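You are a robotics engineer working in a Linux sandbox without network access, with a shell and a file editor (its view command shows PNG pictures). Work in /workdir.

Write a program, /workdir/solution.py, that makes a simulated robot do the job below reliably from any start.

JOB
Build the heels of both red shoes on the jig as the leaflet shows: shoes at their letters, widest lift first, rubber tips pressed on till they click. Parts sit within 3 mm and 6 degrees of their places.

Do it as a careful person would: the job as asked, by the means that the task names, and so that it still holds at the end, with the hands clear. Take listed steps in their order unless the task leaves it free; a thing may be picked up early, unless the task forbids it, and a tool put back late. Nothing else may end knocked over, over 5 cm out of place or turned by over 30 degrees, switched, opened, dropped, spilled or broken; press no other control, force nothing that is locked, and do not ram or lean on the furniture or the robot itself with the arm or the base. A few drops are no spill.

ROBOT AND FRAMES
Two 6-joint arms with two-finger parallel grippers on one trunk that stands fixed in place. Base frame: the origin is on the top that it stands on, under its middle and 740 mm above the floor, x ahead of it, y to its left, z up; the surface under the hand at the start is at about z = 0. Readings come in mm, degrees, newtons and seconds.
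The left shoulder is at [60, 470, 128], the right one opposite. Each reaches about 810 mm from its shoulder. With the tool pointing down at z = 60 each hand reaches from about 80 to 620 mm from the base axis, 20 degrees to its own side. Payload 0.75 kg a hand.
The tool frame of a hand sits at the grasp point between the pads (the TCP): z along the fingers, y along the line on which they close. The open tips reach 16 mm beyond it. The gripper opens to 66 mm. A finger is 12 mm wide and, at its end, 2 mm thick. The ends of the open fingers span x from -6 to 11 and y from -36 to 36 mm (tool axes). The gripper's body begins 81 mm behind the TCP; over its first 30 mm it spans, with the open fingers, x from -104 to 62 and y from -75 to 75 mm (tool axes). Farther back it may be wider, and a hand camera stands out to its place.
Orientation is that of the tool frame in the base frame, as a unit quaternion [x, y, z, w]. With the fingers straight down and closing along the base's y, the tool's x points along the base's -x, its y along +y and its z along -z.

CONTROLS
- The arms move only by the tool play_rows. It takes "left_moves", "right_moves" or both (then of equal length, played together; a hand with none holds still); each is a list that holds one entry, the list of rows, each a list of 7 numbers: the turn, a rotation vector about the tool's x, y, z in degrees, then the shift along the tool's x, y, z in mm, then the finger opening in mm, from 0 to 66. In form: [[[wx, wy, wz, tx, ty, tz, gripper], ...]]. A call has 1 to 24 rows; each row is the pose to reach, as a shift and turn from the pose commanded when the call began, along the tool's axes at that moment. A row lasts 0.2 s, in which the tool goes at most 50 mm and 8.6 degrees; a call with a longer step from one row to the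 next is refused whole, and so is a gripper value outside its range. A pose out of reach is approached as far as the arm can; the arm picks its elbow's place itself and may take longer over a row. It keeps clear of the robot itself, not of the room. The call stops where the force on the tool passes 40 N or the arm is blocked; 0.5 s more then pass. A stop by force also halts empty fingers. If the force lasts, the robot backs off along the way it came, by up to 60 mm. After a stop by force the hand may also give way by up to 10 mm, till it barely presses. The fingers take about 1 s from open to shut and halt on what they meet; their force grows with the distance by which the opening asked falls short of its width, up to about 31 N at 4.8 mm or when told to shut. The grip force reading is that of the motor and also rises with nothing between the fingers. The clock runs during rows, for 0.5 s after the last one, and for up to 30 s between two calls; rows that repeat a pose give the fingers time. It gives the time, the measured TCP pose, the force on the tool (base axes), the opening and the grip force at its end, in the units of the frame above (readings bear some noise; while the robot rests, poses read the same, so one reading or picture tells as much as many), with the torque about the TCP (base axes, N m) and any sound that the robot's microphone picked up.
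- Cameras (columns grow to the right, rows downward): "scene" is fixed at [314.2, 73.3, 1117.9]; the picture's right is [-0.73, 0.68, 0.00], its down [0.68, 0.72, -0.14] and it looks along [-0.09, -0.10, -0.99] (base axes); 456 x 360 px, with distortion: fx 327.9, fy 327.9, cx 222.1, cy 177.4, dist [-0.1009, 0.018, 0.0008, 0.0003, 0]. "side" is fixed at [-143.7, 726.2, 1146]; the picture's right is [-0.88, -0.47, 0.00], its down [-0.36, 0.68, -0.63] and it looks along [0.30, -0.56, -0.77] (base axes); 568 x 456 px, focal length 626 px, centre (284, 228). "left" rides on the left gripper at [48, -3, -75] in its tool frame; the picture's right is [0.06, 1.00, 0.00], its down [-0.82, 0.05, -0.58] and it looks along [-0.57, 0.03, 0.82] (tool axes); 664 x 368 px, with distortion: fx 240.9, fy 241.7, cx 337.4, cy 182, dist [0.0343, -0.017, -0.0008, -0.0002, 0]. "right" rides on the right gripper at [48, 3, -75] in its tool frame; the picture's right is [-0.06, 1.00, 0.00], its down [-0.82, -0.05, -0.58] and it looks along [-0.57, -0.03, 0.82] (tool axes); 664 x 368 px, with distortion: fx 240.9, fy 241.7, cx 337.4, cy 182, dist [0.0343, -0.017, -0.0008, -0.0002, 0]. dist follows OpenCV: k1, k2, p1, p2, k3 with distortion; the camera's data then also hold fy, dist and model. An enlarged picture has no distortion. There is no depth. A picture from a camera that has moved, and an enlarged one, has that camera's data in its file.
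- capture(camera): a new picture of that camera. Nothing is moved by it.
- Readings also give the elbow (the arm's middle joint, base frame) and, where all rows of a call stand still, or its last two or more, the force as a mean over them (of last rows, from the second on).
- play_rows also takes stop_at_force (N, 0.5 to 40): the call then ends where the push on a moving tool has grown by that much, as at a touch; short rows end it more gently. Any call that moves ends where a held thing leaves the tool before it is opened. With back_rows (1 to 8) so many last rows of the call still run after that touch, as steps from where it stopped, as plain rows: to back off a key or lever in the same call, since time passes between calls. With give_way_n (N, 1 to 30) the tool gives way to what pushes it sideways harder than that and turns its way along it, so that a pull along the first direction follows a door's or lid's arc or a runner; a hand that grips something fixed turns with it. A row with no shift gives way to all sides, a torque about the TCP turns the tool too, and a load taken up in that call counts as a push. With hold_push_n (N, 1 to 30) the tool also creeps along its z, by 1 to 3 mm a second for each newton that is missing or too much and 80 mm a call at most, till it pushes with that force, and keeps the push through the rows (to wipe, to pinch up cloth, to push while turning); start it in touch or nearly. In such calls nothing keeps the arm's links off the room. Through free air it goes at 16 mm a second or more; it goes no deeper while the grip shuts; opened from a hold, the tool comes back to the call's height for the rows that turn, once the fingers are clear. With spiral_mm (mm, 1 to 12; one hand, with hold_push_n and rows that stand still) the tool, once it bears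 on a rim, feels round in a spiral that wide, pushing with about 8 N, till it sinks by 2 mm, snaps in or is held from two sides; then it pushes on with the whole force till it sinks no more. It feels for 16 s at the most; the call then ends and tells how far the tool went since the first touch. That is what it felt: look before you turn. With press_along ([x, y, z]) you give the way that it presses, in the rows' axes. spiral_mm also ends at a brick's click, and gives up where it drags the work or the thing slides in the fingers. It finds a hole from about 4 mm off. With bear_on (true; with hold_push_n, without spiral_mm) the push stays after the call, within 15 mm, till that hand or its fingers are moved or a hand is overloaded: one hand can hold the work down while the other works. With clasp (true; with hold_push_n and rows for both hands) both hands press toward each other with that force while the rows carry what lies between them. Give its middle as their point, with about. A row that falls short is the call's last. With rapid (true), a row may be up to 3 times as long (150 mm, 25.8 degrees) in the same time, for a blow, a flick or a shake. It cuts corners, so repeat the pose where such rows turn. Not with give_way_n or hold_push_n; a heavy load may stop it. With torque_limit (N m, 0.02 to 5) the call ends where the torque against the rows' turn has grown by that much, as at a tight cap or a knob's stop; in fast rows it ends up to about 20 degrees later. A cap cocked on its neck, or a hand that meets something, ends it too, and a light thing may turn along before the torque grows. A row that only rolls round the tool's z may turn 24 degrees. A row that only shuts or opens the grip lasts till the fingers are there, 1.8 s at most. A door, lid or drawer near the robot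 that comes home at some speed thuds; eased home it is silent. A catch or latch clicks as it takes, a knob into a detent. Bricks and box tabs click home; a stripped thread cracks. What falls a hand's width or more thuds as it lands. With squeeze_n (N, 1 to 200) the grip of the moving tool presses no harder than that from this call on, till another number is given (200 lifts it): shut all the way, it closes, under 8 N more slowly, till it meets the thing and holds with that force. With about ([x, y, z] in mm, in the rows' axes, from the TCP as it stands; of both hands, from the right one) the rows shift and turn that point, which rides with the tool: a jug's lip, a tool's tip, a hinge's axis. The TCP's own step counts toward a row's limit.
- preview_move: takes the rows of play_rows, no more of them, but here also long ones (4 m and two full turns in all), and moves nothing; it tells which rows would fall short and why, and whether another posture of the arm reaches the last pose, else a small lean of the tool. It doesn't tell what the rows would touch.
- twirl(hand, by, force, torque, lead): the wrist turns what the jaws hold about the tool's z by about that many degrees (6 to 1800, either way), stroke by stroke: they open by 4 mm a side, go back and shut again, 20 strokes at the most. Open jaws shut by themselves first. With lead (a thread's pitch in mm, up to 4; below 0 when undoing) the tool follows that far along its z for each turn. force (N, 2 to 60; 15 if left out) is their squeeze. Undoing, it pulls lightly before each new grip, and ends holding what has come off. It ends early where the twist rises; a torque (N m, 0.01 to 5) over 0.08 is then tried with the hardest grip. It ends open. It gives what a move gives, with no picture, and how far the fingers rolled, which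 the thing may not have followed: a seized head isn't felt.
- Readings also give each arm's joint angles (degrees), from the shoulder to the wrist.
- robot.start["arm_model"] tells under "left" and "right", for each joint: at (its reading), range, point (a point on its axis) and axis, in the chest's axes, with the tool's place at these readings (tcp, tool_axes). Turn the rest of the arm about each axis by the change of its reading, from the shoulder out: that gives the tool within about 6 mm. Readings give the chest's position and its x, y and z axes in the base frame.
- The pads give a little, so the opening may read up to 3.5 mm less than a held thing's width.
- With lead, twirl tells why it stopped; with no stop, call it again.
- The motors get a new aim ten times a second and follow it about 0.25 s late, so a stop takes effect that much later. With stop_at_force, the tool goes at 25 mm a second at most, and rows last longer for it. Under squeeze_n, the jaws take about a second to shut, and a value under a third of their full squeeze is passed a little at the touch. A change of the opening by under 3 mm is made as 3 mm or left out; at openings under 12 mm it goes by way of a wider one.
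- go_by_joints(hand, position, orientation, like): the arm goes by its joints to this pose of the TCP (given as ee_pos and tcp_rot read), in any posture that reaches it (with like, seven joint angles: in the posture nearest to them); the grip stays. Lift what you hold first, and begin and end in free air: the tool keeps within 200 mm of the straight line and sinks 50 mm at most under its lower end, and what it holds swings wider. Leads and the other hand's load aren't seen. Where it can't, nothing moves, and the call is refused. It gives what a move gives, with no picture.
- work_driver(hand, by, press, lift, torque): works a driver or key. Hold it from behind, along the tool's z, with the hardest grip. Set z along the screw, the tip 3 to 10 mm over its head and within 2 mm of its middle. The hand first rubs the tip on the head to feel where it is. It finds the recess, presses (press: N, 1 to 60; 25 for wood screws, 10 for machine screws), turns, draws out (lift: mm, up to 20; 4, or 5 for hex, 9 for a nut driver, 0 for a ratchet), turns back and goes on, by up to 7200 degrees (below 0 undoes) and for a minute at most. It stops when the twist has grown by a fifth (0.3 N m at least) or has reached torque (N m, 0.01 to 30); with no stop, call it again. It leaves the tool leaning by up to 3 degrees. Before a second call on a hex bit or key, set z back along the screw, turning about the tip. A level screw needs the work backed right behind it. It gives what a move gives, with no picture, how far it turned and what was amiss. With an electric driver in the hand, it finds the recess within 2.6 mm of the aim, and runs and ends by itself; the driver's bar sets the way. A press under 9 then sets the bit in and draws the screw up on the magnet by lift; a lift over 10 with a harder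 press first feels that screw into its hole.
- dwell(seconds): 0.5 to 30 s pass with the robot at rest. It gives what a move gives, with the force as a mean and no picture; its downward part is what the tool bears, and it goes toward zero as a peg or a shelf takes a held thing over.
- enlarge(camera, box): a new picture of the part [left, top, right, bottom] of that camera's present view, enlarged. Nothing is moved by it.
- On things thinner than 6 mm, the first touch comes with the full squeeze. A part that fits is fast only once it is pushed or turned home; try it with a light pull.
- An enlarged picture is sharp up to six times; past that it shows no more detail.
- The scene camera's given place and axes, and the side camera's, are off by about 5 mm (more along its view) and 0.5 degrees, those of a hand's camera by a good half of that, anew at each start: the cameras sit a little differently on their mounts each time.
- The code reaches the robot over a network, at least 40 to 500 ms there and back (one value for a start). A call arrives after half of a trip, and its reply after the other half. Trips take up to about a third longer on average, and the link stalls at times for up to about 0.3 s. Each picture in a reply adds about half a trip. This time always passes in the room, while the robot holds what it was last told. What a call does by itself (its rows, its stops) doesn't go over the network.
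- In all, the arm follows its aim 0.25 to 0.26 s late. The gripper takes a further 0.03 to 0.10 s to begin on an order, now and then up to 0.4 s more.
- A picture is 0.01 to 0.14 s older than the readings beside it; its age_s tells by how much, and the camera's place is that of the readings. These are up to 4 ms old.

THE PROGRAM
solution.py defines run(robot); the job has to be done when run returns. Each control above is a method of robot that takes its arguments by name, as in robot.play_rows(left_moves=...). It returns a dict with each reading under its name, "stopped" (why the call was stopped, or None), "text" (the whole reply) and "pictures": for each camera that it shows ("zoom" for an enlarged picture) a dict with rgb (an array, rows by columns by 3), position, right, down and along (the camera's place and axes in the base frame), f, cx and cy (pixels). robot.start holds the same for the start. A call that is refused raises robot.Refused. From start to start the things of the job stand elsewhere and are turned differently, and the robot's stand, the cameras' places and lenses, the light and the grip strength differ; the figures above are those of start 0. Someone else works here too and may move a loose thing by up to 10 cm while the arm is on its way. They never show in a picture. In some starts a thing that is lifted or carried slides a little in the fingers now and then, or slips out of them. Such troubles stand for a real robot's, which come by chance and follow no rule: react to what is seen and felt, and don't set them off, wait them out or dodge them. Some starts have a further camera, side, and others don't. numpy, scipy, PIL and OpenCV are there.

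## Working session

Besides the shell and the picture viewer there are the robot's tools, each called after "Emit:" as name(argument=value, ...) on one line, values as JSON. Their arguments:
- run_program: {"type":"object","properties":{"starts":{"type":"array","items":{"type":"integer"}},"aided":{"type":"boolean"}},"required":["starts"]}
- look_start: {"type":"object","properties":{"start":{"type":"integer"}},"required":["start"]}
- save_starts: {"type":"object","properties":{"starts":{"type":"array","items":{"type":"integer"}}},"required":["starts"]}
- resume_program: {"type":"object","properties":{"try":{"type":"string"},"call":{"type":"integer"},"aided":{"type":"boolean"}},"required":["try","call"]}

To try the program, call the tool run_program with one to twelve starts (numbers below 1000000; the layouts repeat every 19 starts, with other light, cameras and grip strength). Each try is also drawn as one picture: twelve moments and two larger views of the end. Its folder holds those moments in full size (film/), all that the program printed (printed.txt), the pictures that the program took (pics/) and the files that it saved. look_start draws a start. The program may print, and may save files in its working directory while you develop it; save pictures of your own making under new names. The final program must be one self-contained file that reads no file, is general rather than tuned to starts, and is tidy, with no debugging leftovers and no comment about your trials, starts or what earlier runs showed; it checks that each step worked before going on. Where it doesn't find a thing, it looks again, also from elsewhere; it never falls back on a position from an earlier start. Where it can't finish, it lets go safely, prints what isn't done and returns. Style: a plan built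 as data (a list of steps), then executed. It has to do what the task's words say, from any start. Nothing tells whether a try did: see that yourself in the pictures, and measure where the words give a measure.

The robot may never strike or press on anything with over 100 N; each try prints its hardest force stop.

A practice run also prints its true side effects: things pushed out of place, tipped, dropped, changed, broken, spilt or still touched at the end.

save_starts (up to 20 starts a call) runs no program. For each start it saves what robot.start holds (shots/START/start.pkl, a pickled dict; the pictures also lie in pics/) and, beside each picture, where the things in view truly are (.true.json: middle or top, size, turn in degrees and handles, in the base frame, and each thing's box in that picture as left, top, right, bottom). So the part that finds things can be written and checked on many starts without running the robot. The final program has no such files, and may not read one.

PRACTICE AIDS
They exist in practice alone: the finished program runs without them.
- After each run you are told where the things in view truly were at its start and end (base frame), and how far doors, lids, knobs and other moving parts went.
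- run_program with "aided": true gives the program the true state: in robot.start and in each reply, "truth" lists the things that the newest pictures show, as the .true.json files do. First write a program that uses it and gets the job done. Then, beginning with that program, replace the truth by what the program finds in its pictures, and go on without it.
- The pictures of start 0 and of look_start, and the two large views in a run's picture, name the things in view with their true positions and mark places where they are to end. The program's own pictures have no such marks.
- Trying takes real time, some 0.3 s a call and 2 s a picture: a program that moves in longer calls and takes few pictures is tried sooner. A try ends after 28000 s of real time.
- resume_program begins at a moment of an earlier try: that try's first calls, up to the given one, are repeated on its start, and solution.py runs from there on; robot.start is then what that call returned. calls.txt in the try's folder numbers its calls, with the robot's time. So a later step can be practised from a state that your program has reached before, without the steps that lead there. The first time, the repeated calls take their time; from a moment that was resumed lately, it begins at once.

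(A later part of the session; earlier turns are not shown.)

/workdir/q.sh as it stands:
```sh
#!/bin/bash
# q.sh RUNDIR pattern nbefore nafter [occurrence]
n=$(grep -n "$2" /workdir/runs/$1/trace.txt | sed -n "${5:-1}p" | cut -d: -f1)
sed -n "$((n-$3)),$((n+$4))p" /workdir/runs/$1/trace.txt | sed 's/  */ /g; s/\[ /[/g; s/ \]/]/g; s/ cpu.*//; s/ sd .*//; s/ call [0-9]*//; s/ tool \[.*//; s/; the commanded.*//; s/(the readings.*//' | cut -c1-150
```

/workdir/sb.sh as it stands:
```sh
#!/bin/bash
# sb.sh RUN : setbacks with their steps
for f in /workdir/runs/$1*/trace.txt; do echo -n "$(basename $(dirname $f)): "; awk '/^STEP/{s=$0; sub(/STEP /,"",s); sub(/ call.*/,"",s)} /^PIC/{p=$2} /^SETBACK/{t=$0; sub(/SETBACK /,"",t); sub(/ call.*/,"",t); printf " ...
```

Emit:
run_program(starts=[334,343,344,347,348,349,353,354,356,360,359,345])

```text
start 334: the program ran to its end; ended at 678 s after 370 calls; force stops 0; side effects: none; picture: runs/038_start334/film.png
truly, at the start (base frame, mm): heeling jig middle [330.0, 75.0, 59.0], turned -90.0 degrees; left red shoe middle [329.0, 279.0, 73.0], turned -5.0 degrees; brown heel lift middle [336.0, 378.0, 20.0], turned -5.0 degrees; cream heel lift middle [252.0, 386.0, 20.0], turned -5.0 degrees; orange heel lift middle [421.0, 370.0, 20.0], turned -5.0 degrees; grey heel lift middle [344.0, 460.0, 20.0], turned -5.0 degrees; right red shoe middle [340.0, -105.0, 73.0], turned 6.0 degrees; brown heel lift middle [441.0, -277.0, 20.0], turned 6.0 degrees; cream heel lift middle [356.0, -286.0, 20.0], turned 6.0 degrees; orange heel lift middle [264.0, -212.0, 20.0], turned 6.0 degrees; grey heel lift middle [348.0, -204.0, 20.0], turned 6.0 degrees; rubber heel tip middle [428.0, 452.0, 20.0], turned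 -5.0 degrees; rubber heel tip middle [272.0, -294.0, 20.0], turned 6.0 degrees; right heel parts board middle [349.0, -192.0, 51.0], turned -84.0 degrees; left heel parts board middle [337.0, 366.0, 51.0], turned -95.0 degrees; leaflet middle [624.0, 59.0, 133.0], turned -96.0 degrees
truly, at the end (base frame, mm): heeling jig middle [330.0, 75.0, 59.0], turned -90.0 degrees; left red shoe middle [330.0, 128.0, 89.0], turned 0.0 degrees; brown heel lift middle [245.0, 126.0, 115.0], turned 0.0 degrees; cream heel lift middle [245.0, 127.0, 122.0], turned 0.0 degrees; orange heel lift middle [245.0, 127.0, 129.0], turned 0.0 degrees; grey heel lift middle [245.0, 127.0, 136.0], turned 0.0 degrees; right red shoe middle [330.0, 22.0, 89.0], turned 0.0 degrees; brown heel lift middle [245.0, 23.0, 115.0], turned 0.0 degrees; cream heel lift middle [244.0, 22.0, 122.0], turned 0.0 degrees; orange heel lift middle [245.0, 22.0, 129.0], turned 0.0 degrees; grey heel lift middle [245.0, 22.0, 136.0], turned 0.0 degrees; rubber heel tip middle [245.0, 127.0, 144.0], turned -1.0 degrees; rubber heel tip middle [245.0, 23.0, 144.0], turned 0.0 degrees; left heel parts board middle [337.0, 366.0, 51.0], turned -95.0 degrees; right heel parts board middle [349.0, -192.0, 51.0], turned -84.0 degrees; duster middle [264.0, 605.0, 19.0], its own corners [[333.0, 650.0, 1.0], [312.0, 576.0, 18.0], [174.0, 554.0, 1.0], [177.0, 636.0, 11.0]], 24% lying open
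Setback at 'put the grey lift on the right shoe': the right grey lift did not go on
Both heels are built.

start 343: the program ran to its end; ended at 741 s after 379 calls; force stops 0; side effects: none; picture: runs/038_start343/film.png
truly, at the start (base frame, mm): heeling jig middle [330.0, 75.0, 59.0], turned -90.0 degrees; left red shoe middle [343.0, 246.0, 73.0], turned -2.0 degrees; brown heel lift middle [345.0, 345.0, 20.0], turned -2.0 degrees; cream heel lift middle [260.0, 349.0, 20.0], turned -2.0 degrees; orange heel lift middle [430.0, 342.0, 20.0], turned -2.0 degrees; grey heel lift middle [349.0, 427.0, 20.0], turned -2.0 degrees; right red shoe middle [327.0, -114.0, 73.0], turned 7.0 degrees; brown heel lift middle [432.0, -283.0, 20.0], turned 7.0 degrees; cream heel lift middle [348.0, -294.0, 20.0], turned 7.0 degrees; orange heel lift middle [253.0, -223.0, 20.0], turned 7.0 degrees; grey heel lift middle [338.0, -212.0, 20.0], turned 7.0 degrees; rubber heel tip middle [434.0, 424.0, 20.0], turned -2.0 degrees; rubber heel tip middle [264.0, -304.0, 20.0], turned 7.0 degrees; right heel parts board middle [338.0, -200.0, 51.0], turned -83.0 degrees; leaflet middle [614.0, -9.0, 133.0], turned -94.0 degrees; left heel parts board middle [347.0, 333.0, 51.0], turned -92.0 degrees
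truly, at the end (base frame, mm): heeling jig middle [330.0, 75.0, 59.0], turned -90.0 degrees; left red shoe middle [330.0, 128.0, 89.0], turned 0.0 degrees; brown heel lift middle [245.0, 127.0, 115.0], turned 0.0 degrees; cream heel lift middle [244.0, 127.0, 122.0], turned -1.0 degrees; orange heel lift middle [245.0, 127.0, 129.0], turned 0.0 degrees; grey heel lift middle [245.0, 127.0, 136.0], turned 0.0 degrees; right red shoe middle [330.0, 22.0, 89.0], turned 0.0 degrees; brown heel lift middle [245.0, 23.0, 115.0], turned 0.0 degrees; cream heel lift middle [245.0, 23.0, 122.0], turned 0.0 degrees; orange heel lift middle [245.0, 23.0, 129.0], turned 0.0 degrees; grey heel lift middle [245.0, 23.0, 136.0], turned 0.0 degrees; rubber heel tip middle [245.0, 127.0, 144.0], turned 0.0 degrees; rubber heel tip middle [245.0, 23.0, 144.0], turned 0.0 degrees; left heel parts board middle [348.0, 333.0, 51.0], turned -92.0 degrees; right heel parts board middle [337.0, -201.0, 51.0], turned -83.0 degrees; duster middle [264.0, 605.0, 19.0], its own corners [[333.0, 650.0, 1.0], [312.0, 576.0, 18.0], [174.0, 554.0, 1.0], [177.0, 636.0, 11.0]], 24% lying open
Setback at 'put the grey lift on the right shoe': the right grey lift did not go on
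Both heels are built.

start 344: the program ran to its end; ended at 1044 s after 434 calls; force stops 0; side effects: none; picture: runs/038_start344/film.png
truly, at the start (base frame, mm): heeling jig middle [330.0, 75.0, 59.0], turned -90.0 degrees; left red shoe middle [314.0, 243.0, 67.0], turned -1.0 degrees; brown heel lift middle [338.0, 357.0, 20.0], turned 0.0 degrees; cream heel lift middle [253.0, 357.0, 20.0], turned 0.0 degrees; orange heel lift middle [423.0, 357.0, 20.0], turned 0.0 degrees; grey heel lift middle [339.0, 439.0, 20.0], turned 0.0 degrees; right red shoe middle [303.0, -77.0, 33.0], turned -147.0 degrees; brown heel lift middle [448.0, -288.0, 20.0], turned -2.0 degrees; cream heel lift middle [364.0, -285.0, 20.0], turned -2.0 degrees; orange heel lift middle [281.0, -200.0, 20.0], turned -2.0 degrees; grey heel lift middle [366.0, -203.0, 20.0], turned -2.0 degrees; rubber heel tip middle [424.0, 439.0, 20.0], turned 0.0 degrees; rubber heel tip middle [279.0, -282.0, 20.0], turned -2.0 degrees; right heel parts board middle [368.0, -191.0, 51.0], turned -92.0 degrees; left heel parts board middle [340.0, 345.0, 51.0], turned -90.0 degrees; leaflet middle [636.0, 131.0, 133.0], turned -93.0 degrees
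truly, at the end (base frame, mm): heeling jig middle [330.0, 75.0, 59.0], turned -90.0 degrees; left red shoe middle [330.0, 128.0, 89.0], turned 0.0 degrees; brown heel lift middle [245.0, 126.0, 115.0], turned 0.0 degrees; cream heel lift middle [245.0, 126.0, 122.0], turned 0.0 degrees; orange heel lift middle [245.0, 126.0, 129.0], turned 0.0 degrees; grey heel lift middle [245.0, 126.0, 136.0], turned 0.0 degrees; right red shoe middle [330.0, 22.0, 89.0], turned 0.0 degrees; brown heel lift middle [245.0, 23.0, 115.0], turned 0.0 degrees; cream heel lift middle [245.0, 23.0, 122.0], turned 0.0 degrees; orange heel lift middle [245.0, 23.0, 129.0], turned 0.0 degrees; grey heel lift middle [245.0, 23.0, 136.0], turned 0.0 degrees; rubber heel tip middle [245.0, 127.0, 144.0], turned 0.0 degrees; rubber heel tip middle [245.0, 23.0, 144.0], turned 0.0 degrees; left heel parts board middle [340.0, 345.0, 51.0], turned -90.0 degrees; right heel parts board middle [368.0, -191.0, 51.0], turned -92.0 degrees; duster middle [264.0, 605.0, 19.0], its own corners [[333.0, 650.0, 1.0], [312.0, 576.0, 18.0], [174.0, 554.0, 1.0], [177.0, 636.0, 11.0]], 24% lying open
Setback at 'set the right shoe on the jig': the right shoe has yet to be taken by its waist
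Setback at 'set the right shoe on the jig': the right shoe does not sit on the jig
Both heels are built.

start 347: the program ran to its end; ended at 774 s after 384 calls; force stops 0; side effects: none; picture: runs/038_start347/film.png
truly, at the start (base frame, mm): heeling jig middle [330.0, 75.0, 59.0], turned -90.0 degrees; left red shoe middle [339.0, 266.0, 73.0], turned -1.0 degrees; brown heel lift middle [339.0, 366.0, 20.0], turned -1.0 degrees; cream heel lift middle [254.0, 368.0, 20.0], turned -1.0 degrees; orange heel lift middle [424.0, 364.0, 20.0], turned -1.0 degrees; grey heel lift middle [341.0, 448.0, 20.0], turned -1.0 degrees; right red shoe middle [305.0, -87.0, 36.0], turned 10.0 degrees; brown heel lift middle [460.0, -279.0, 20.0], turned 3.0 degrees; cream heel lift middle [376.0, -284.0, 20.0], turned 3.0 degrees; orange heel lift middle [286.0, -207.0, 20.0], turned 3.0 degrees; grey heel lift middle [371.0, -202.0, 20.0], turned 3.0 degrees; rubber heel tip middle [427.0, 446.0, 20.0], turned -1.0 degrees; rubber heel tip middle [291.0, -288.0, 20.0], turned 3.0 degrees; right heel parts board middle [372.0, -190.0, 51.0], turned -87.0 degrees; left heel parts board middle [341.0, 354.0, 51.0], turned -91.0 degrees; leaflet middle [639.0, -2.0, 133.0], turned -89.0 degrees
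truly, at the end (base frame, mm): heeling jig middle [330.0, 75.0, 59.0], turned -90.0 degrees; left red shoe middle [330.0, 128.0, 89.0], turned 0.0 degrees; brown heel lift middle [245.0, 127.0, 115.0], turned -1.0 degrees; cream heel lift middle [245.0, 128.0, 122.0], turned 0.0 degrees; orange heel lift middle [245.0, 128.0, 129.0], turned 1.0 degrees; grey heel lift middle [245.0, 128.0, 136.0], turned 0.0 degrees; right red shoe middle [330.0, 22.0, 89.0], turned 0.0 degrees; brown heel lift middle [245.0, 23.0, 115.0], turned 0.0 degrees; cream heel lift middle [245.0, 23.0, 122.0], turned 0.0 degrees; orange heel lift middle [245.0, 23.0, 129.0], turned 0.0 degrees; grey heel lift middle [245.0, 23.0, 136.0], turned 0.0 degrees; rubber heel tip middle [245.0, 127.0, 144.0], turned 0.0 degrees; rubber heel tip middle [245.0, 23.0, 144.0], turned 0.0 degrees; left heel parts board middle [341.0, 354.0, 51.0], turned -91.0 degrees; right heel parts board middle [372.0, -190.0, 51.0], turned -87.0 degrees; duster middle [264.0, 605.0, 19.0], its own corners [[333.0, 650.0, 1.0], [312.0, 576.0, 18.0], [174.0, 554.0, 1.0], [177.0, 636.0, 11.0]], 24% lying open
Both heels are built.

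start 348: the program ran to its end; ended at 731 s after 361 calls; force stops 0; side effects: none; picture: runs/038_start348/film.png
truly, at the start (base frame, mm): heeling jig middle [330.0, 75.0, 59.0], turned -90.0 degrees; left red shoe middle [346.0, 249.0, 73.0], turned -1.0 degrees; brown heel lift middle [346.0, 349.0, 20.0], turned -1.0 degrees; cream heel lift middle [261.0, 350.0, 20.0], turned -1.0 degrees; orange heel lift middle [431.0, 347.0, 20.0], turned -1.0 degrees; grey heel lift middle [347.0, 431.0, 20.0], turned -1.0 degrees; right red shoe middle [336.0, -117.0, 73.0], turned 3.0 degrees; brown heel lift middle [429.0, -294.0, 20.0], turned 3.0 degrees; cream heel lift middle [344.0, -298.0, 20.0], turned 3.0 degrees; orange heel lift middle [255.0, -221.0, 20.0], turned 3.0 degrees; grey heel lift middle [340.0, -216.0, 20.0], turned 3.0 degrees; rubber heel tip middle [432.0, 429.0, 20.0], turned -1.0 degrees; rubber heel tip middle [260.0, -303.0, 20.0], turned 3.0 degrees; right heel parts board middle [341.0, -204.0, 51.0], turned -87.0 degrees; left heel parts board middle [347.0, 336.0, 51.0], turned -91.0 degrees; leaflet middle [629.0, 25.0, 133.0], turned -93.0 degrees
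truly, at the end (base frame, mm): heeling jig middle [330.0, 75.0, 59.0], turned -90.0 degrees; left red shoe middle [330.0, 128.0, 89.0], turned 0.0 degrees; brown heel lift middle [245.0, 127.0, 115.0], turned 0.0 degrees; cream heel lift middle [245.0, 127.0, 122.0], turned 1.0 degrees; orange heel lift middle [245.0, 127.0, 129.0], turned 0.0 degrees; grey heel lift middle [245.0, 127.0, 136.0], turned 0.0 degrees; right red shoe middle [330.0, 22.0, 89.0], turned 0.0 degrees; brown heel lift middle [245.0, 23.0, 115.0], turned 0.0 degrees; cream heel lift middle [245.0, 23.0, 122.0], turned -1.0 degrees; orange heel lift middle [245.0, 23.0, 129.0], turned 0.0 degrees; grey heel lift middle [245.0, 23.0, 136.0], turned 0.0 degrees; rubber heel tip middle [245.0, 127.0, 144.0], turned 0.0 degrees; rubber heel tip middle [245.0, 23.0, 144.0], turned 0.0 degrees; left heel parts board middle [347.0, 337.0, 51.0], turned -91.0 degrees; right heel parts board middle [341.0, -204.0, 51.0], turned -87.0 degrees; duster middle [264.0, 605.0, 19.0], its own corners [[333.0, 650.0, 1.0], [312.0, 576.0, 18.0], [174.0, 554.0, 1.0], [177.0, 636.0, 11.0]], 24% lying open
Both heels are built.

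start 349: the program ran to its end; ended at 741 s after 366 calls; force stops 0; side effects: none; picture: runs/038_start349/film.png
truly, at the start (base frame, mm): heeling jig middle [330.0, 75.0, 59.0], turned -90.0 degrees; left red shoe middle [347.0, 247.0, 73.0], turned 1.0 degrees; brown heel lift middle [344.0, 347.0, 20.0], turned 1.0 degrees; cream heel lift middle [259.0, 346.0, 20.0], turned 1.0 degrees; orange heel lift middle [429.0, 348.0, 20.0], turned 1.0 degrees; grey heel lift middle [344.0, 429.0, 20.0], turned 1.0 degrees; right red shoe middle [340.0, -109.0, 73.0], turned 1.0 degrees; brown heel lift middle [425.0, -290.0, 20.0], turned 1.0 degrees; cream heel lift middle [340.0, -291.0, 20.0], turned 1.0 degrees; orange heel lift middle [255.0, -210.0, 20.0], turned 1.0 degrees; grey heel lift middle [340.0, -209.0, 20.0], turned 1.0 degrees; rubber heel tip middle [429.0, 430.0, 20.0], turned 1.0 degrees; rubber heel tip middle [256.0, -292.0, 20.0], turned 1.0 degrees; left heel parts board middle [346.0, 335.0, 51.0], turned -89.0 degrees; right heel parts board middle [341.0, -197.0, 51.0], turned -89.0 degrees; leaflet middle [594.0, 86.0, 133.0], turned -90.0 degrees
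truly, at the end (base frame, mm): heeling jig middle [330.0, 75.0, 59.0], turned -90.0 degrees; left red shoe middle [330.0, 128.0, 89.0], turned 0.0 degrees; brown heel lift middle [245.0, 127.0, 115.0], turned 1.0 degrees; cream heel lift middle [244.0, 127.0, 122.0], turned 0.0 degrees; orange heel lift middle [245.0, 127.0, 129.0], turned 0.0 degrees; grey heel lift middle [245.0, 127.0, 136.0], turned 0.0 degrees; right red shoe middle [330.0, 22.0, 89.0], turned 0.0 degrees; brown heel lift middle [245.0, 23.0, 115.0], turned 0.0 degrees; cream heel lift middle [245.0, 23.0, 122.0], turned 0.0 degrees; orange heel lift middle [245.0, 23.0, 129.0], turned 0.0 degrees; grey heel lift middle [245.0, 23.0, 136.0], turned 0.0 degrees; rubber heel tip middle [245.0, 127.0, 144.0], turned 0.0 degrees; rubber heel tip middle [245.0, 23.0, 144.0], turned 0.0 degrees; left heel parts board middle [346.0, 334.0, 51.0], turned -89.0 degrees; right heel parts board middle [341.0, -196.0, 51.0], turned -90.0 degrees; duster middle [264.0, 605.0, 19.0], its own corners [[333.0, 650.0, 1.0], [312.0, 576.0, 18.0], [174.0, 554.0, 1.0], [177.0, 636.0, 11.0]], 24% lying open
Both heels are built.

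start 353: the program ran to its end; ended at 654 s after 349 calls; force stops 0; side effects: none; picture: runs/038_start353/film.png
truly, at the start (base frame, mm): heeling jig middle [330.0, 75.0, 59.0], turned -90.0 degrees; left red shoe middle [329.0, 279.0, 73.0], turned -5.0 degrees; brown heel lift middle [336.0, 378.0, 20.0], turned -5.0 degrees; cream heel lift middle [252.0, 386.0, 20.0], turned -5.0 degrees; orange heel lift middle [421.0, 370.0, 20.0], turned -5.0 degrees; grey heel lift middle [344.0, 460.0, 20.0], turned -5.0 degrees; right red shoe middle [340.0, -105.0, 73.0], turned 6.0 degrees; brown heel lift middle [441.0, -277.0, 20.0], turned 6.0 degrees; cream heel lift middle [356.0, -286.0, 20.0], turned 6.0 degrees; orange heel lift middle [264.0, -212.0, 20.0], turned 6.0 degrees; grey heel lift middle [348.0, -204.0, 20.0], turned 6.0 degrees; rubber heel tip middle [428.0, 452.0, 20.0], turned -5.0 degrees; rubber heel tip middle [272.0, -294.0, 20.0], turned 6.0 degrees; right heel parts board middle [349.0, -192.0, 51.0], turned -84.0 degrees; left heel parts board middle [337.0, 366.0, 51.0], turned -95.0 degrees; leaflet middle [624.0, 59.0, 133.0], turned -96.0 degrees
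truly, at the end (base frame, mm): heeling jig middle [330.0, 75.0, 59.0], turned -90.0 degrees; left red shoe middle [330.0, 128.0, 89.0], turned 0.0 degrees; brown heel lift middle [245.0, 126.0, 115.0], turned 0.0 degrees; cream heel lift middle [245.0, 126.0, 122.0], turned 0.0 degrees; orange heel lift middle [245.0, 127.0, 129.0], turned 0.0 degrees; grey heel lift middle [245.0, 127.0, 136.0], turned -1.0 degrees; right red shoe middle [330.0, 22.0, 89.0], turned 0.0 degrees; brown heel lift middle [245.0, 23.0, 115.0], turned 0.0 degrees; cream heel lift middle [245.0, 23.0, 122.0], turned 0.0 degrees; orange heel lift middle [245.0, 23.0, 129.0], turned 0.0 degrees; grey heel lift middle [245.0, 23.0, 136.0], turned 0.0 degrees; rubber heel tip middle [245.0, 127.0, 144.0], turned 0.0 degrees; rubber heel tip middle [245.0, 23.0, 144.0], turned 0.0 degrees; left heel parts board middle [337.0, 366.0, 51.0], turned -95.0 degrees; right heel parts board middle [349.0, -192.0, 51.0], turned -84.0 degrees; duster middle [264.0, 605.0, 19.0], its own corners [[333.0, 650.0, 1.0], [312.0, 576.0, 18.0], [174.0, 554.0, 1.0], [177.0, 636.0, 11.0]], 24% lying open
Setback at 'put the brown lift on the right shoe': the right brown lift did not go on
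Both heels are built.

start 354: the program ran to its end; ended at 916 s after 432 calls; force stops 0; side effects: none; picture: runs/038_start354/film.png
truly, at the start (base frame, mm): heeling jig middle [330.0, 75.0, 59.0], turned -90.0 degrees; left red shoe middle [338.0, 262.0, 73.0], turned 2.0 degrees; brown heel lift middle [334.0, 361.0, 20.0], turned 2.0 degrees; cream heel lift middle [249.0, 359.0, 20.0], turned 2.0 degrees; orange heel lift middle [419.0, 363.0, 20.0], turned 2.0 degrees; grey heel lift middle [332.0, 443.0, 20.0], turned 2.0 degrees; right red shoe middle [336.0, -97.0, 73.0], turned 0.0 degrees; brown heel lift middle [418.0, -279.0, 20.0], turned 0.0 degrees; cream heel lift middle [334.0, -278.0, 20.0], turned 0.0 degrees; orange heel lift middle [249.0, -196.0, 20.0], turned 0.0 degrees; grey heel lift middle [334.0, -196.0, 20.0], turned 0.0 degrees; rubber heel tip middle [417.0, 445.0, 20.0], turned 2.0 degrees; rubber heel tip middle [249.0, -278.0, 20.0], turned 0.0 degrees; right heel parts board middle [335.0, -184.0, 51.0], turned -90.0 degrees; left heel parts board middle [336.0, 349.0, 51.0], turned -88.0 degrees; leaflet middle [632.0, 36.0, 133.0], turned -92.0 degrees
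truly, at the end (base frame, mm): heeling jig middle [330.0, 75.0, 59.0], turned -90.0 degrees; left red shoe middle [330.0, 128.0, 89.0], turned 0.0 degrees; brown heel lift middle [245.0, 126.0, 115.0], turned 0.0 degrees; cream heel lift middle [245.0, 127.0, 122.0], turned 0.0 degrees; orange heel lift middle [245.0, 127.0, 129.0], turned 0.0 degrees; grey heel lift middle [245.0, 127.0, 136.0], turned 0.0 degrees; right red shoe middle [330.0, 22.0, 89.0], turned 0.0 degrees; brown heel lift middle [245.0, 23.0, 115.0], turned 0.0 degrees; cream heel lift middle [245.0, 23.0, 122.0], turned 0.0 degrees; orange heel lift middle [245.0, 23.0, 129.0], turned 0.0 degrees; grey heel lift middle [245.0, 23.0, 136.0], turned 0.0 degrees; rubber heel tip middle [245.0, 127.0, 144.0], turned 0.0 degrees; rubber heel tip middle [245.0, 23.0, 144.0], turned 0.0 degrees; left heel parts board middle [336.0, 349.0, 51.0], turned -88.0 degrees; right heel parts board middle [336.0, -184.0, 51.0], turned -90.0 degrees; duster middle [264.0, 605.0, 19.0], its own corners [[333.0, 650.0, 1.0], [312.0, 576.0, 18.0], [174.0, 554.0, 1.0], [177.0, 636.0, 11.0]], 24% lying open
Setback at 'put the orange lift on the left shoe': the left shoe is not where it was
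Setback at 'press the right tip home': the right rubber tip does not sit on the pins
Both heels are built.

start 356: the program ran to its end; ended at 791 s after 366 calls; force stops 0; side effects: none; picture: runs/038_start356/film.png
truly, at the start (base frame, mm): heeling jig middle [330.0, 75.0, 59.0], turned -90.0 degrees; left red shoe middle [344.0, 260.0, 73.0], turned 1.0 degrees; brown heel lift middle [340.0, 359.0, 20.0], turned 1.0 degrees; cream heel lift middle [255.0, 357.0, 20.0], turned 1.0 degrees; orange heel lift middle [425.0, 361.0, 20.0], turned 1.0 degrees; grey heel lift middle [339.0, 441.0, 20.0], turned 1.0 degrees; right red shoe middle [343.0, -92.0, 73.0], turned 0.0 degrees; brown heel lift middle [425.0, -274.0, 20.0], turned 0.0 degrees; cream heel lift middle [340.0, -274.0, 20.0], turned 0.0 degrees; orange heel lift middle [256.0, -191.0, 20.0], turned 0.0 degrees; grey heel lift middle [341.0, -192.0, 20.0], turned 0.0 degrees; rubber heel tip middle [424.0, 443.0, 20.0], turned 1.0 degrees; rubber heel tip middle [255.0, -273.0, 20.0], turned 0.0 degrees; right heel parts board middle [342.0, -180.0, 51.0], turned -90.0 degrees; left heel parts board middle [342.0, 347.0, 51.0], turned -89.0 degrees; leaflet middle [610.0, 168.0, 133.0], turned -97.0 degrees
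truly, at the end (base frame, mm): heeling jig middle [330.0, 75.0, 59.0], turned -90.0 degrees; left red shoe middle [330.0, 128.0, 89.0], turned 0.0 degrees; brown heel lift middle [245.0, 127.0, 115.0], turned 0.0 degrees; cream heel lift middle [245.0, 127.0, 122.0], turned 0.0 degrees; orange heel lift middle [245.0, 128.0, 129.0], turned 0.0 degrees; grey heel lift middle [245.0, 127.0, 136.0], turned 0.0 degrees; right red shoe middle [330.0, 22.0, 89.0], turned 0.0 degrees; brown heel lift middle [245.0, 23.0, 115.0], turned 0.0 degrees; cream heel lift middle [245.0, 23.0, 122.0], turned 0.0 degrees; orange heel lift middle [245.0, 23.0, 129.0], turned 0.0 degrees; grey heel lift middle [245.0, 23.0, 136.0], turned 0.0 degrees; rubber heel tip middle [245.0, 127.0, 144.0], turned 0.0 degrees; rubber heel tip middle [245.0, 23.0, 144.0], turned 1.0 degrees; left heel parts board middle [342.0, 347.0, 51.0], turned -89.0 degrees; right heel parts board middle [342.0, -180.0, 51.0], turned -90.0 degrees; duster middle [264.0, 605.0, 19.0], its own corners [[333.0, 650.0, 1.0], [312.0, 576.0, 18.0], [174.0, 554.0, 1.0], [177.0, 636.0, 11.0]], 24% lying open
Setback at 'put the cream lift on the right shoe': the right cream lift did not go on
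Both heels are built.

start 360: the program ran to its end; ended at 656 s after 352 calls; force stops 0; side effects: none; picture: runs/038_start360/film.png
truly, at the start (base frame, mm): heeling jig middle [330.0, 75.0, 59.0], turned -90.0 degrees; left red shoe middle [326.0, 258.0, 73.0], turned -9.0 degrees; brown heel lift middle [340.0, 357.0, 20.0], turned -9.0 degrees; cream heel lift middle [256.0, 370.0, 20.0], turned -9.0 degrees; orange heel lift middle [424.0, 344.0, 20.0], turned -9.0 degrees; grey heel lift middle [352.0, 438.0, 20.0], turned -9.0 degrees; right red shoe middle [325.0, -110.0, 73.0], turned 7.0 degrees; brown heel lift middle [428.0, -281.0, 20.0], turned 7.0 degrees; cream heel lift middle [344.0, -291.0, 20.0], turned 7.0 degrees; orange heel lift middle [250.0, -219.0, 20.0], turned 7.0 degrees; grey heel lift middle [335.0, -209.0, 20.0], turned 7.0 degrees; rubber heel tip middle [436.0, 425.0, 20.0], turned -9.0 degrees; rubber heel tip middle [260.0, -300.0, 20.0], turned 7.0 degrees; right heel parts board middle [335.0, -197.0, 51.0], turned -83.0 degrees; leaflet middle [602.0, 53.0, 133.0], turned -91.0 degrees; left heel parts board middle [339.0, 345.0, 51.0], turned -99.0 degrees
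truly, at the end (base frame, mm): heeling jig middle [330.0, 75.0, 59.0], turned -90.0 degrees; left red shoe middle [330.0, 128.0, 89.0], turned 0.0 degrees; brown heel lift middle [245.0, 126.0, 115.0], turned 0.0 degrees; cream heel lift middle [245.0, 127.0, 122.0], turned 0.0 degrees; orange heel lift middle [245.0, 127.0, 129.0], turned 1.0 degrees; grey heel lift middle [245.0, 127.0, 136.0], turned 0.0 degrees; right red shoe middle [330.0, 22.0, 89.0], turned 0.0 degrees; brown heel lift middle [245.0, 23.0, 115.0], turned 0.0 degrees; cream heel lift middle [245.0, 23.0, 122.0], turned 0.0 degrees; orange heel lift middle [245.0, 23.0, 129.0], turned 0.0 degrees; grey heel lift middle [245.0, 23.0, 136.0], turned 0.0 degrees; rubber heel tip middle [245.0, 127.0, 144.0], turned 0.0 degrees; rubber heel tip middle [245.0, 23.0, 144.0], turned 0.0 degrees; left heel parts board middle [339.0, 345.0, 51.0], turned -99.0 degrees; right heel parts board middle [335.0, -197.0, 51.0], turned -83.0 degrees; duster middle [264.0, 605.0, 19.0], its own corners [[333.0, 650.0, 1.0], [312.0, 576.0, 18.0], [174.0, 554.0, 1.0], [177.0, 636.0, 11.0]], 24% lying open
Both heels are built.

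start 359: the program ran to its end; ended at 965 s after 391 calls; force stops 0; side effects: none; picture: runs/038_start359/film.png
truly, at the start (base frame, mm): heeling jig middle [330.0, -25.0, 59.0], turned -90.0 degrees; left red shoe middle [346.0, 168.0, 73.0], turned 3.0 degrees; brown heel lift middle [339.0, 267.0, 20.0], turned 3.0 degrees; cream heel lift middle [254.0, 262.0, 20.0], turned 3.0 degrees; orange heel lift middle [424.0, 271.0, 20.0], turned 3.0 degrees; grey heel lift middle [335.0, 349.0, 20.0], turned 3.0 degrees; right red shoe middle [257.0, -166.0, 29.0], turned -158.0 degrees; brown heel lift middle [421.0, -402.0, 20.0], turned 1.0 degrees; cream heel lift middle [337.0, -404.0, 20.0], turned 1.0 degrees; orange heel lift middle [250.0, -323.0, 20.0], turned 1.0 degrees; grey heel lift middle [335.0, -322.0, 20.0], turned 1.0 degrees; rubber heel tip middle [420.0, 353.0, 20.0], turned 3.0 degrees; rubber heel tip middle [252.0, -405.0, 20.0], turned 1.0 degrees; duster middle [264.0, 505.0, 19.0], its own corners [[333.0, 550.0, 1.0], [312.0, 476.0, 18.0], [174.0, 454.0, 1.0], [177.0, 536.0, 11.0]], 24% lying open; cork filler middle [425.0, 700.0, 20.0], turned -90.0 degrees; left heel parts board middle [341.0, 255.0, 51.0], turned -87.0 degrees
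truly, at the end (base frame, mm): heeling jig middle [330.0, -25.0, 59.0], turned -90.0 degrees; left red shoe middle [330.0, 28.0, 89.0], turned 0.0 degrees; brown heel lift middle [245.0, 27.0, 115.0], turned 0.0 degrees; cream heel lift middle [245.0, 27.0, 122.0], turned 0.0 degrees; orange heel lift middle [245.0, 28.0, 129.0], turned 0.0 degrees; grey heel lift middle [245.0, 28.0, 136.0], turned 0.0 degrees; right red shoe middle [330.0, -78.0, 89.0], turned 0.0 degrees; brown heel lift middle [244.0, -77.0, 115.0], turned 0.0 degrees; cream heel lift middle [244.0, -78.0, 122.0], turned 0.0 degrees; orange heel lift middle [245.0, -78.0, 129.0], turned 0.0 degrees; grey heel lift middle [245.0, -77.0, 136.0], turned 0.0 degrees; rubber heel tip middle [245.0, 27.0, 144.0], turned 0.0 degrees; rubber heel tip middle [245.0, -77.0, 144.0], turned 0.0 degrees; right heel parts board middle [337.0, -310.0, 51.0], turned -89.0 degrees; left heel parts board middle [341.0, 255.0, 51.0], turned -87.0 degrees; duster middle [264.0, 505.0, 19.0], its own corners [[333.0, 550.0, 1.0], [312.0, 476.0, 18.0], [174.0, 454.0, 1.0], [177.0, 536.0, 11.0]], 24% lying open
Setback at 'set the right shoe on the jig': the right shoe has yet to be taken by its waist
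Both heels are built.

start 345: the program ran to its end; ended at 699 s after 352 calls; force stops 0; side effects: none; picture: runs/038_start345/film.png
truly, at the start (base frame, mm): heeling jig middle [330.0, 25.0, 59.0], turned -90.0 degrees; left red shoe middle [339.0, 207.0, 73.0], turned 1.0 degrees; brown heel lift middle [336.0, 307.0, 20.0], turned 1.0 degrees; cream heel lift middle [251.0, 306.0, 20.0], turned 1.0 degrees; orange heel lift middle [421.0, 307.0, 20.0], turned 1.0 degrees; grey heel lift middle [335.0, 389.0, 20.0], turned 1.0 degrees; right red shoe middle [340.0, -158.0, 73.0], turned 0.0 degrees; brown heel lift middle [423.0, -339.0, 20.0], turned 0.0 degrees; cream heel lift middle [338.0, -339.0, 20.0], turned 0.0 degrees; orange heel lift middle [253.0, -257.0, 20.0], turned 0.0 degrees; grey heel lift middle [339.0, -257.0, 20.0], turned 0.0 degrees; rubber heel tip middle [421.0, 389.0, 20.0], turned 1.0 degrees; rubber heel tip middle [254.0, -339.0, 20.0], turned 0.0 degrees; right heel parts board middle [340.0, -245.0, 51.0], turned -90.0 degrees; left heel parts board middle [338.0, 295.0, 51.0], turned -89.0 degrees; leaflet middle [632.0, -7.0, 133.0], turned -90.0 degrees
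truly, at the end (base frame, mm): heeling jig middle [330.0, 25.0, 59.0], turned -90.0 degrees; left red shoe middle [330.0, 78.0, 89.0], turned 0.0 degrees; brown heel lift middle [245.0, 77.0, 115.0], turned 0.0 degrees; cream heel lift middle [244.0, 77.0, 122.0], turned 0.0 degrees; orange heel lift middle [245.0, 78.0, 129.0], turned 0.0 degrees; grey heel lift middle [245.0, 78.0, 136.0], turned 0.0 degrees; right red shoe middle [330.0, -28.0, 89.0], turned 0.0 degrees; brown heel lift middle [245.0, -27.0, 115.0], turned 0.0 degrees; cream heel lift middle [245.0, -27.0, 122.0], turned 0.0 degrees; orange heel lift middle [245.0, -27.0, 129.0], turned 0.0 degrees; grey heel lift middle [245.0, -27.0, 136.0], turned 0.0 degrees; rubber heel tip middle [245.0, 77.0, 144.0], turned 0.0 degrees; rubber heel tip middle [245.0, -27.0, 144.0], turned 0.0 degrees; left heel parts board middle [338.0, 295.0, 51.0], turned -89.0 degrees; right heel parts board middle [340.0, -244.0, 51.0], turned -90.0 degrees; duster middle [264.0, 555.0, 19.0], its own corners [[333.0, 600.0, 1.0], [312.0, 526.0, 18.0], [174.0, 504.0, 1.0], [177.0, 586.0, 11.0]], 24% lying open
Both heels are built.
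```

```bash
cd /workdir; ./sb.sh 038; grep -h "SHORT" runs/038_*/trace.txt | awk '{print $3, int($4/3)*3}' | sort | uniq -c; grep -h "SHORT" runs/038_*/trace.txt | sort -k4 -n -r | head -8; ./q.sh 038_start354 "SETBACK the left shoe is not" 22 25
```

```text
038_start334: [put grey lift on right shoe: right grey lift did not go on @95] hunts failed 0
038_start343: [put grey lift on right shoe: right grey lift did not go on @99] hunts failed 0
038_start344: [set right shoe on jig: right shoe has yet to be taken by its waist @20] [set right shoe on jig: right shoe does not sit on jig @36] hunts failed 0
038_start345: hunts failed 0
038_start347: hunts failed 0
038_start348: hunts failed 0
038_start349: hunts failed 0
038_start353: [put brown lift on right shoe: right brown lift did not go on @40] hunts failed 0
038_start354: [put orange lift on left shoe: left shoe is not where it was @93] [press right tip home: right rubber tip does not sit on pins @135] hunts failed 0
038_start356: [put cream lift on right shoe: right cream lift did not go on @60] hunts failed 0
038_start359: [set right shoe on jig: right shoe has yet to be taken by its waist @21] hunts failed 2
038_start360: hunts failed 0
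 play left 7 t495 [422.3 363.1 37.] ypr[91.3 -0.1 0.3] trail [1.8 -2.2 2.7] F [0.7 -0.3 1.4] w 65.6 
 == advance 0.3 miss [0.5 2.2 0.3]
PIC 89 left
 + left orange lift n75 sup0.95 sur1 col0.61 in room [423.7 358.1 19.5] ypr[1.3 -0.6 -0.4]
 play left 1 t498 [422.2 362.7 35.9] ypr[91.4 0. 0.4] trail [1.7 -2.6 1.5] F [1.6 -0.4 4.9] w 48.1 
 play left 8 t500 [421.5 362.5 67.5] ypr[91.3 -0.3 1.3] trail [-4.8 -3.2 -9.5] F [-0.1 -0.1 -3.8] w 48.1 
PIC 90 left
 + left orange lift n64 sup0.92 sur1 col0.57 in hand [-4.2 -1.7 -16.7] ypr[-89.8 -0.9 -0.2]
 play left 27 t508 [249.7 126.5 182.2] ypr[90.2 -0.9 -0.1] trail [-1.3 -1.3 4.4] F [-0.6 -0.8 1.9] w 48.1 
PIC 91 left
 + left orange lift n64 sup0.92 sur0 col0.68 in hand [-4.2 -1.7 -16.8] ypr[-89.7 -0.8 -0.2]
 + left shoe n25 sup1.00 sur1 col0.11 in jig [-83.6 51.5 111.6] ypr[0.1 -0.3 0.2]
 play left 10 t511 [249.2 123.7 165.5] ypr[89.8 -0.5 0.5] trail [0.1 -2.7 3.7] F [-1. 0.4 1.9] w 48.1 
PIC 92 left
 + left orange lift n64 sup0.84 sur0 col0.63 in hand [-4.3 -1.4 -16.7] ypr[-89.7 -1. -0.3]
 + left shoe n13 sup1.00 sur2 col0.02 in jig [-83.6 51.5 111.6] ypr[0.1 -0.3 0.2]
 play left 10 t515 [247. 126. 165.2] ypr[89.7 -0.5 1.] trail [-1.3 -1.3 2.9] F [-0.3 0.9 0.5] w 48.1 
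PIC 93 left
 + left orange lift n64 sup0.89 sur0 col0.67 in hand [-4.4 -1.4 -16.7] ypr[-89.7 -1. -0.4]
 left shoe no fit
 left shoe no fit
 left shoe no fit
SETBACK the left shoe is not where it was
PIC 94 left
 + left orange lift n64 sup0.91 sur0 col0.66 in hand [-4.4 -1.4 -16.7] ypr[-89.7 -1. -0.2]
 - jig n58 sup0.09 sur1 col-0.03
 play left 35 t526 [290.1 330.1 235.3] ypr[-0.1 0.6 -0.2] trail [-0.1 -1.8 -1.8] F [4. -2.3 2.5] w 48.1 
 play right 10 t528 [237.3 -54.2 227.2] ypr[-0.6 -2.7 -0.2] trail [1.7 -3.8 -0.4] F [-3.2 -6.1 -3.3] w 65.9 
PIC 95 right
 + jig n100 sup0.96 sur1 col0.25 in room [333.2 68.5 0.1] ypr[-0.1 0. -0.]
PIC 96 right
 + right shoe n81 sup0.95 sur0 col0.39 in jig [-82.8 -51.6 111.1] ypr[-0.1 -0.3 -0.3]
 + left shoe n44 sup0.91 sur0 col0.46 in jig [-83.8 51.8 112.] ypr[-0.1 -0.2 -0.2]
 play right 10 t535 [291.8 -328.8 239.6] ypr[-0.9 0.2 0.6] trail [0.4 2.2 1.2] F [2.8 2. 2.] w 65.9 
STEP put the orange lift on the left shoe
PIC 97 left
 + left orange lift n64 sup0.92 sur0 col0.67 in hand [-4.4 -1.3 -16.7] ypr[-89.7 -1. -0.1]
 play left 43 t547 [246.8 124.9 183.1] ypr[89.6 0.3 0.2] trail [-1.2 -2.1 3.9] F [-0.6 0.3 1.] w 48.1 
PIC 98 left
 + left orange lift n64 sup0.88 sur0 col0.68 in hand [-4.3 -1.5 -16.8] ypr[-89.6 -0.9 -0.2]
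 + left shoe n27 sup1.00 sur2 col0.07 in jig [-83.6 52. 111.4] ypr[-0.1 -0.2 -0.2]
 play left 10 t551 [246.5 125.4 166.7] ypr[89.4 0.1 0.6] trail [-1.6 -1.8 4.2] F [-1. 0.5 1.8] w 48.1 
PIC 99 left
 + left orange lift n64 sup0.88 sur0 col0.67 in hand [-4.2 -1.4 -16.8] ypr[-89.7 -1. -0.3]
 + left shoe n12 sup1.00 sur1 col0.03 in jig [-83.5 52. 111.4] ypr[-0.1 -0.2 -0.2]
 play left 6 t553 [246.9 126.6 151.7] ypr[89.5 -0.1 0.9] trail [-1.6 -0.7 4.4] F [0.4 -1.7 2.7] w 48.1 
 == advance 0.4 miss [-0.3 1.3 0.4]
PIC 100 left
```

```bash
cd /workdir && ./q.sh 038_start354 "SETBACK the right rubber" 42 45
```

```text
 + right rubber tip n66 sup0.95 sur1 col0.58 in hand [-8.9 -0.2 -15.5] ypr[1.3 18.4 1.5]
 + right shoe n77 sup0.97 sur1 col0.20 in jig [-83. -52.2 111.6] ypr[0. -0.2 -0.1]
 play right 10 t705 [252.5 17.1 167.8] ypr[-0.7 -18.2 -1.3] trail [-2.4 1.2 2.9] F [-0.9 -5.3 -1.] w 39.4 
PIC 128 right
 + right rubber tip n69 sup0.95 sur1 col0.62 in hand [-9.6 -0.4 -14.] ypr[0.2 19.4 0.3]
 + right shoe n85 sup0.98 sur0 col0.23 in jig [-83. -52.2 111.6] ypr[0. -0.2 -0.1]
 play right 10 t709 [253. 17. 165.8] ypr[-0.3 -19.9 -0.4] trail [-2.9 1.6 2.2] F [-1. -3.5 0.3] w 39.4 
PIC 129 right
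 + right rubber tip n69 sup0.93 sur0 col0.57 in hand [-9.6 -0.4 -14.1] ypr[0.2 19.3 0.3]
 + right shoe n86 sup0.95 sur1 col0.23 in jig [-83. -52.2 111.6] ypr[0. -0.2 -0.1]
 play right 5 t712 [254.8 16.9 161.5] ypr[-0.1 -20. -0.4] trail [-1.3 1.8 4.3] F [-0.6 1. 1.6] w 39.4 
 play right 3 t714 [255.2 17.6 160.8] ypr[-0.2 -19.9 -0.1] trail [-1.1 2.6 5.6] F [-0.5 5.8 7.8] w 39.4 
 == advance 1.2 miss [1.7 0.9 1.2]
PIC 130 right
 + right rubber tip n69 sup0.91 sur0 col0.57 in hand [-9.5 -0.4 -14.1] ypr[0.1 19.2 0.2]
 play right 1 t717 [255.4 16.6 161.] ypr[-0.1 -20. -0.2] trail [-0.8 1.8 5.6] F [0.3 1.9 1.2] w 65.9 
 play right 7 t720 [256.8 15.7 183.5] ypr[0.3 -20. -0.3] trail [-2. -1.3 -2.1] F [-1.9 -7.1 -3.7] w 65.9 
PIC 131 right
 + right shoe n90 sup0.97 sur0 col0.25 in jig [-83. -52.2 111.6] ypr[0. -0.2 -0.2]
 - jig n18 sup0.44 sur0 col0.08
 + right rubber tip n82 sup0.98 sur12 col0.65 in right shoe [1.9 0.2 32.2] ypr[0.1 -0.4 -0.1]
STEP press the right tip home
 play right 1 t723 [257.7 16.7 185.6] ypr[0.3 -20.2 -0.2] trail [-0.8 -0.5 -0.2] F [-0.7 -3.1 -0.2] w 0.0 
 play right 13 t727 [254.7 17.3 177.] ypr[0.1 0. 0.] trail [-1.5 1.7 3.4] F [1. 1.8 3.3] w 0.0 
PIC 132 right
 play right 10 t730 [252.2 16.4 175.] ypr[0.1 0.1 -0.5] trail [-2.4 1.5 2.6] F [-2.2 -4.2 0.1] w 0.0 
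PIC 133 right
 play right 5 t733 [252.7 16.9 169.3] ypr[-0. 0. -0.2] trail [-2. 2.2 4.3] F [2.8 7.3 9.5] w 0.0 
 == advance 1.1 miss [0.1 0.5 1.1]
 play right 9 t736 [252.7 16. 168.9] ypr[-0. 0. -0.4] trail [-1.2 3.6 34.5] F [-3.1 -4.4 21.3] w 0.0 
 play right 5 t738 [252.8 16. 168.8] ypr[-0. 0.1 -0.5] trail [-0.7 4.3 41.3] F [-4. -9.7 23.7] w 0.0 
 play right 5 t739 [253.1 15.7 168.2] ypr[-0. 0.1 -0.7] trail [-0.1 4.9 47.6] F [-2.6 -6.5 31.5] w 0.0 
 play right 6 t741 [253.5 15.5 168.9] ypr[-0.2 0. -0.5] trail [-1.3 0.8 4.1] F [1.3 5.4 8.1] w 0.0 
 play right 8 t744 [255.3 17. 210.5] ypr[-0.3 -0.2 -0.4] trail [-0.8 1.8 0.7] F [-3.7 -8.3 -4.5] w 0.0 
 play right 1 t746 [255.2 17.3 204.3] ypr[-0.3 0.1 -0.8] trail [-0.9 2.1 -5.4] F [0.6 -0.8 -1.8] w 65.6 
PIC 134 right
 + right shoe n95 sup1.00 sur0 col0.31 in jig [-83. -52.6 111.4] ypr[0.3 -0.4 0.1]
 + right rubber tip n82 sup0.98 sur8 col0.69 WIDE5 in right shoe [2.9 -0.2 33.3] ypr[0.6 -0.4 13.6]
 play right 6 t751 [256. -31.4 186.4] ypr[0.7 -20.2 -1.4] trail [2.2 0.3 -6.6] F [2.6 8.1 1.9] w 65.6 
PIC 135 right
 + right shoe n73 sup0.99 sur1 col0.19 in jig [-83. -52.8 111.5] ypr[0.2 -0.2 -0.2]
 + right rubber tip n75 sup0.89 sur6 col0.70 in right shoe [2.9 -0.6 32.8] ypr[0.7 -0.3 13.2]
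SETBACK the right rubber tip does not sit on the pins
 play right 1 t753 [255.7 -31.2 186.5] ypr[0.8 -20.3 -1.3] trail [2. 0.2 -6.4] F [1.8 5.2 1.5] w 65.6 
STEP press the right tip home
 == grasp [3.8 0. 20.2] ypr[0. -20. 0.]
 play right 12 t756 [235.8 -2.2 212.8] ypr[-4. -19.9 13.6] trail [-3.2 0.1 4.] F [-1.3 -0.5 1.1] w 65.6 
PIC 136 right
 + right rubber tip n83 sup0.91 sur0 col0.64 in right shoe [2.7 -0.7 32.7] ypr[0.6 -0.4 13.2]
 play right 10 t761 [249.5 8.6 179.5] ypr[-4.2 -19.8 13.6] trail [-2.8 2. 3.7] F [0.4 0. 2.9] w 65.6 
PIC 137 right
 + right rubber tip n83 sup0.94 sur1 col0.59 in right shoe [2.8 -0.6 32.5] ypr[0.6 -0.5 13.2]
 play right 7 t764 [255.2 10.8 165.3] ypr[-4.1 -19.7 13.7] trail [-2.6 2.1 4.6] F [0.1 0. 3.6] w 65.6 
 == advance 0.8 miss [0.2 -0. 0.9]
PIC 138 right
 + right rubber tip n84 sup0.97 sur1 col0.55 in right shoe [2.7 -0.6 32.5] ypr[0.5 -0.5 13.1]
 play right 1 t768 [256.2 10. 164.5] ypr[-3.8 -20. 13.4] trail [-1.6 1.4 3.7] F [-1.3 -1.3 5.] w 39.4 
 play right 8 t770 [257.8 10.4 195.2] ypr[-3.9 -20.2 13.] trail [-1.9 0.2 -5.] F [-2.1 -4.6 -1.7] w 39.4 
PIC 139 right
 + right rubber tip n73 sup0.95 sur2 col0.53 in hand [-11.9 -0.2 -18.] ypr[-0.3 19.7 -0.4]
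 play right 11 t774 [252.6 15.4 185.4] ypr[-0. -19.8 0.3] trail [-4. 1.3 3.4] F [0.8 1.9 2.2] w 39.4 
PIC 140 right
 + right rubber tip n73 sup0.99 sur0 col0.58 in hand [-12. -0.2 -18.] ypr[-0.3 19.7 -0.4]
 + right shoe n80 sup0.94 sur0 col0.18 in jig [-82.9 -52.5 111.3] ypr[0.2 -0.3 -0.2]
 play right 10 t778 [255.3 15.8 172.4] ypr[0.3 -20.2 -0.] trail [-2.2 1.4 5.] F [-0.8 1. 2.2] w 39.4 
PIC 141 right
 + right rubber tip n73 sup0.97 sur0 col0.65 in hand [-12. -0.2 -17.9] ypr[-0.3 19.8 -0.5]
 + right shoe n83 sup0.95 sur2 col0.21 in jig [-82.9 -52.5 111.3] ypr[0.2 -0.3 -0.2]
 play right 10 t782 [253.2 15.2 169.4] ypr[0.3 -19.8 -0.] trail [-2.6 0.8 3.8] F [-0.4 -1.8 0.8] w 39.4 
PIC 142 right
 + right rubber tip n73 sup0.97 sur0 col0.62 in hand [-12. -0.2 -17.8] ypr[-0.3 19.8 -0.5]
 + right shoe n84 sup0.96 sur0 col0.21 in jig [-82.9 -52.5 111.3] ypr[0.2 -0.3 -0.2]
 play right 10 t786 [253.2 16.4 168.6] ypr[0.4 -19.9 0.2] trail [-2.9 1.6 2.3] F [-2.5 -3.4 -0.3] w 39.4 
PIC 143 right
 + right rubber tip n73 sup0.97 sur0 col0.61 in hand [-12. -0.2 -17.9] ypr[-0.3 19.8 -0.5]
 + right shoe n86 sup0.97 sur0 col0.19 in jig [-82.8 -52.5 111.2] ypr[0.2 -0.3 -0.2]
 play right 5 t789 [253.1 16.7 162.5] ypr[0.3 -20. 0.3] trail [-3.3 2.5 2.9] F [-0.7 3.7 4.1] w 39.4 
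 == advance -0.2 miss [-0.5 0.9 -0.2]
PIC 144 right
 + right rubber tip n73 sup0.98 sur0 col0.56 in hand [-12. -0.2 -17.9] ypr[-0.3 19.8 -0.5]
 play right 1 t793 [253.2 16.4 162.8] ypr[0.5 -20.1 0.2] trail [-3. 2.3 3.1] F [-0.7 -0.6 -0.2] w 65.9 
 play right 7 t795 [255. 16.2 190.] ypr[0.5 -20.3 0.3] trail [-1.6 -0.7 0.3] F [-2.7 -8.4 -1.5] w 65.9 
PIC 145 right
 + right shoe n92 sup0.98 sur0 col0.28 in jig [-82.8 -52.5 111.2] ypr[0.2 -0.3 -0.2]
 - jig n19 sup0.53 sur0 col0.08
 + right rubber tip n82 sup0.97 sur1 col0.60 in right shoe [-0.6 0.2 30.1] ypr[0.1 -0.2 0.1]
 play right 1 t798 [255.3 16.1 190.6] ypr[1. -20.3 -0.1] trail [-1.3 -0.9 1.] F [-1.5 -4.1 -0.5] w 0.0 
 play right 13 t802 [252.8 16.2 173.6] ypr[0.1 0. -0.6] trail [-2.5 1.4 3.] F [-0.1 2.4 2.3] w 0.0 
```

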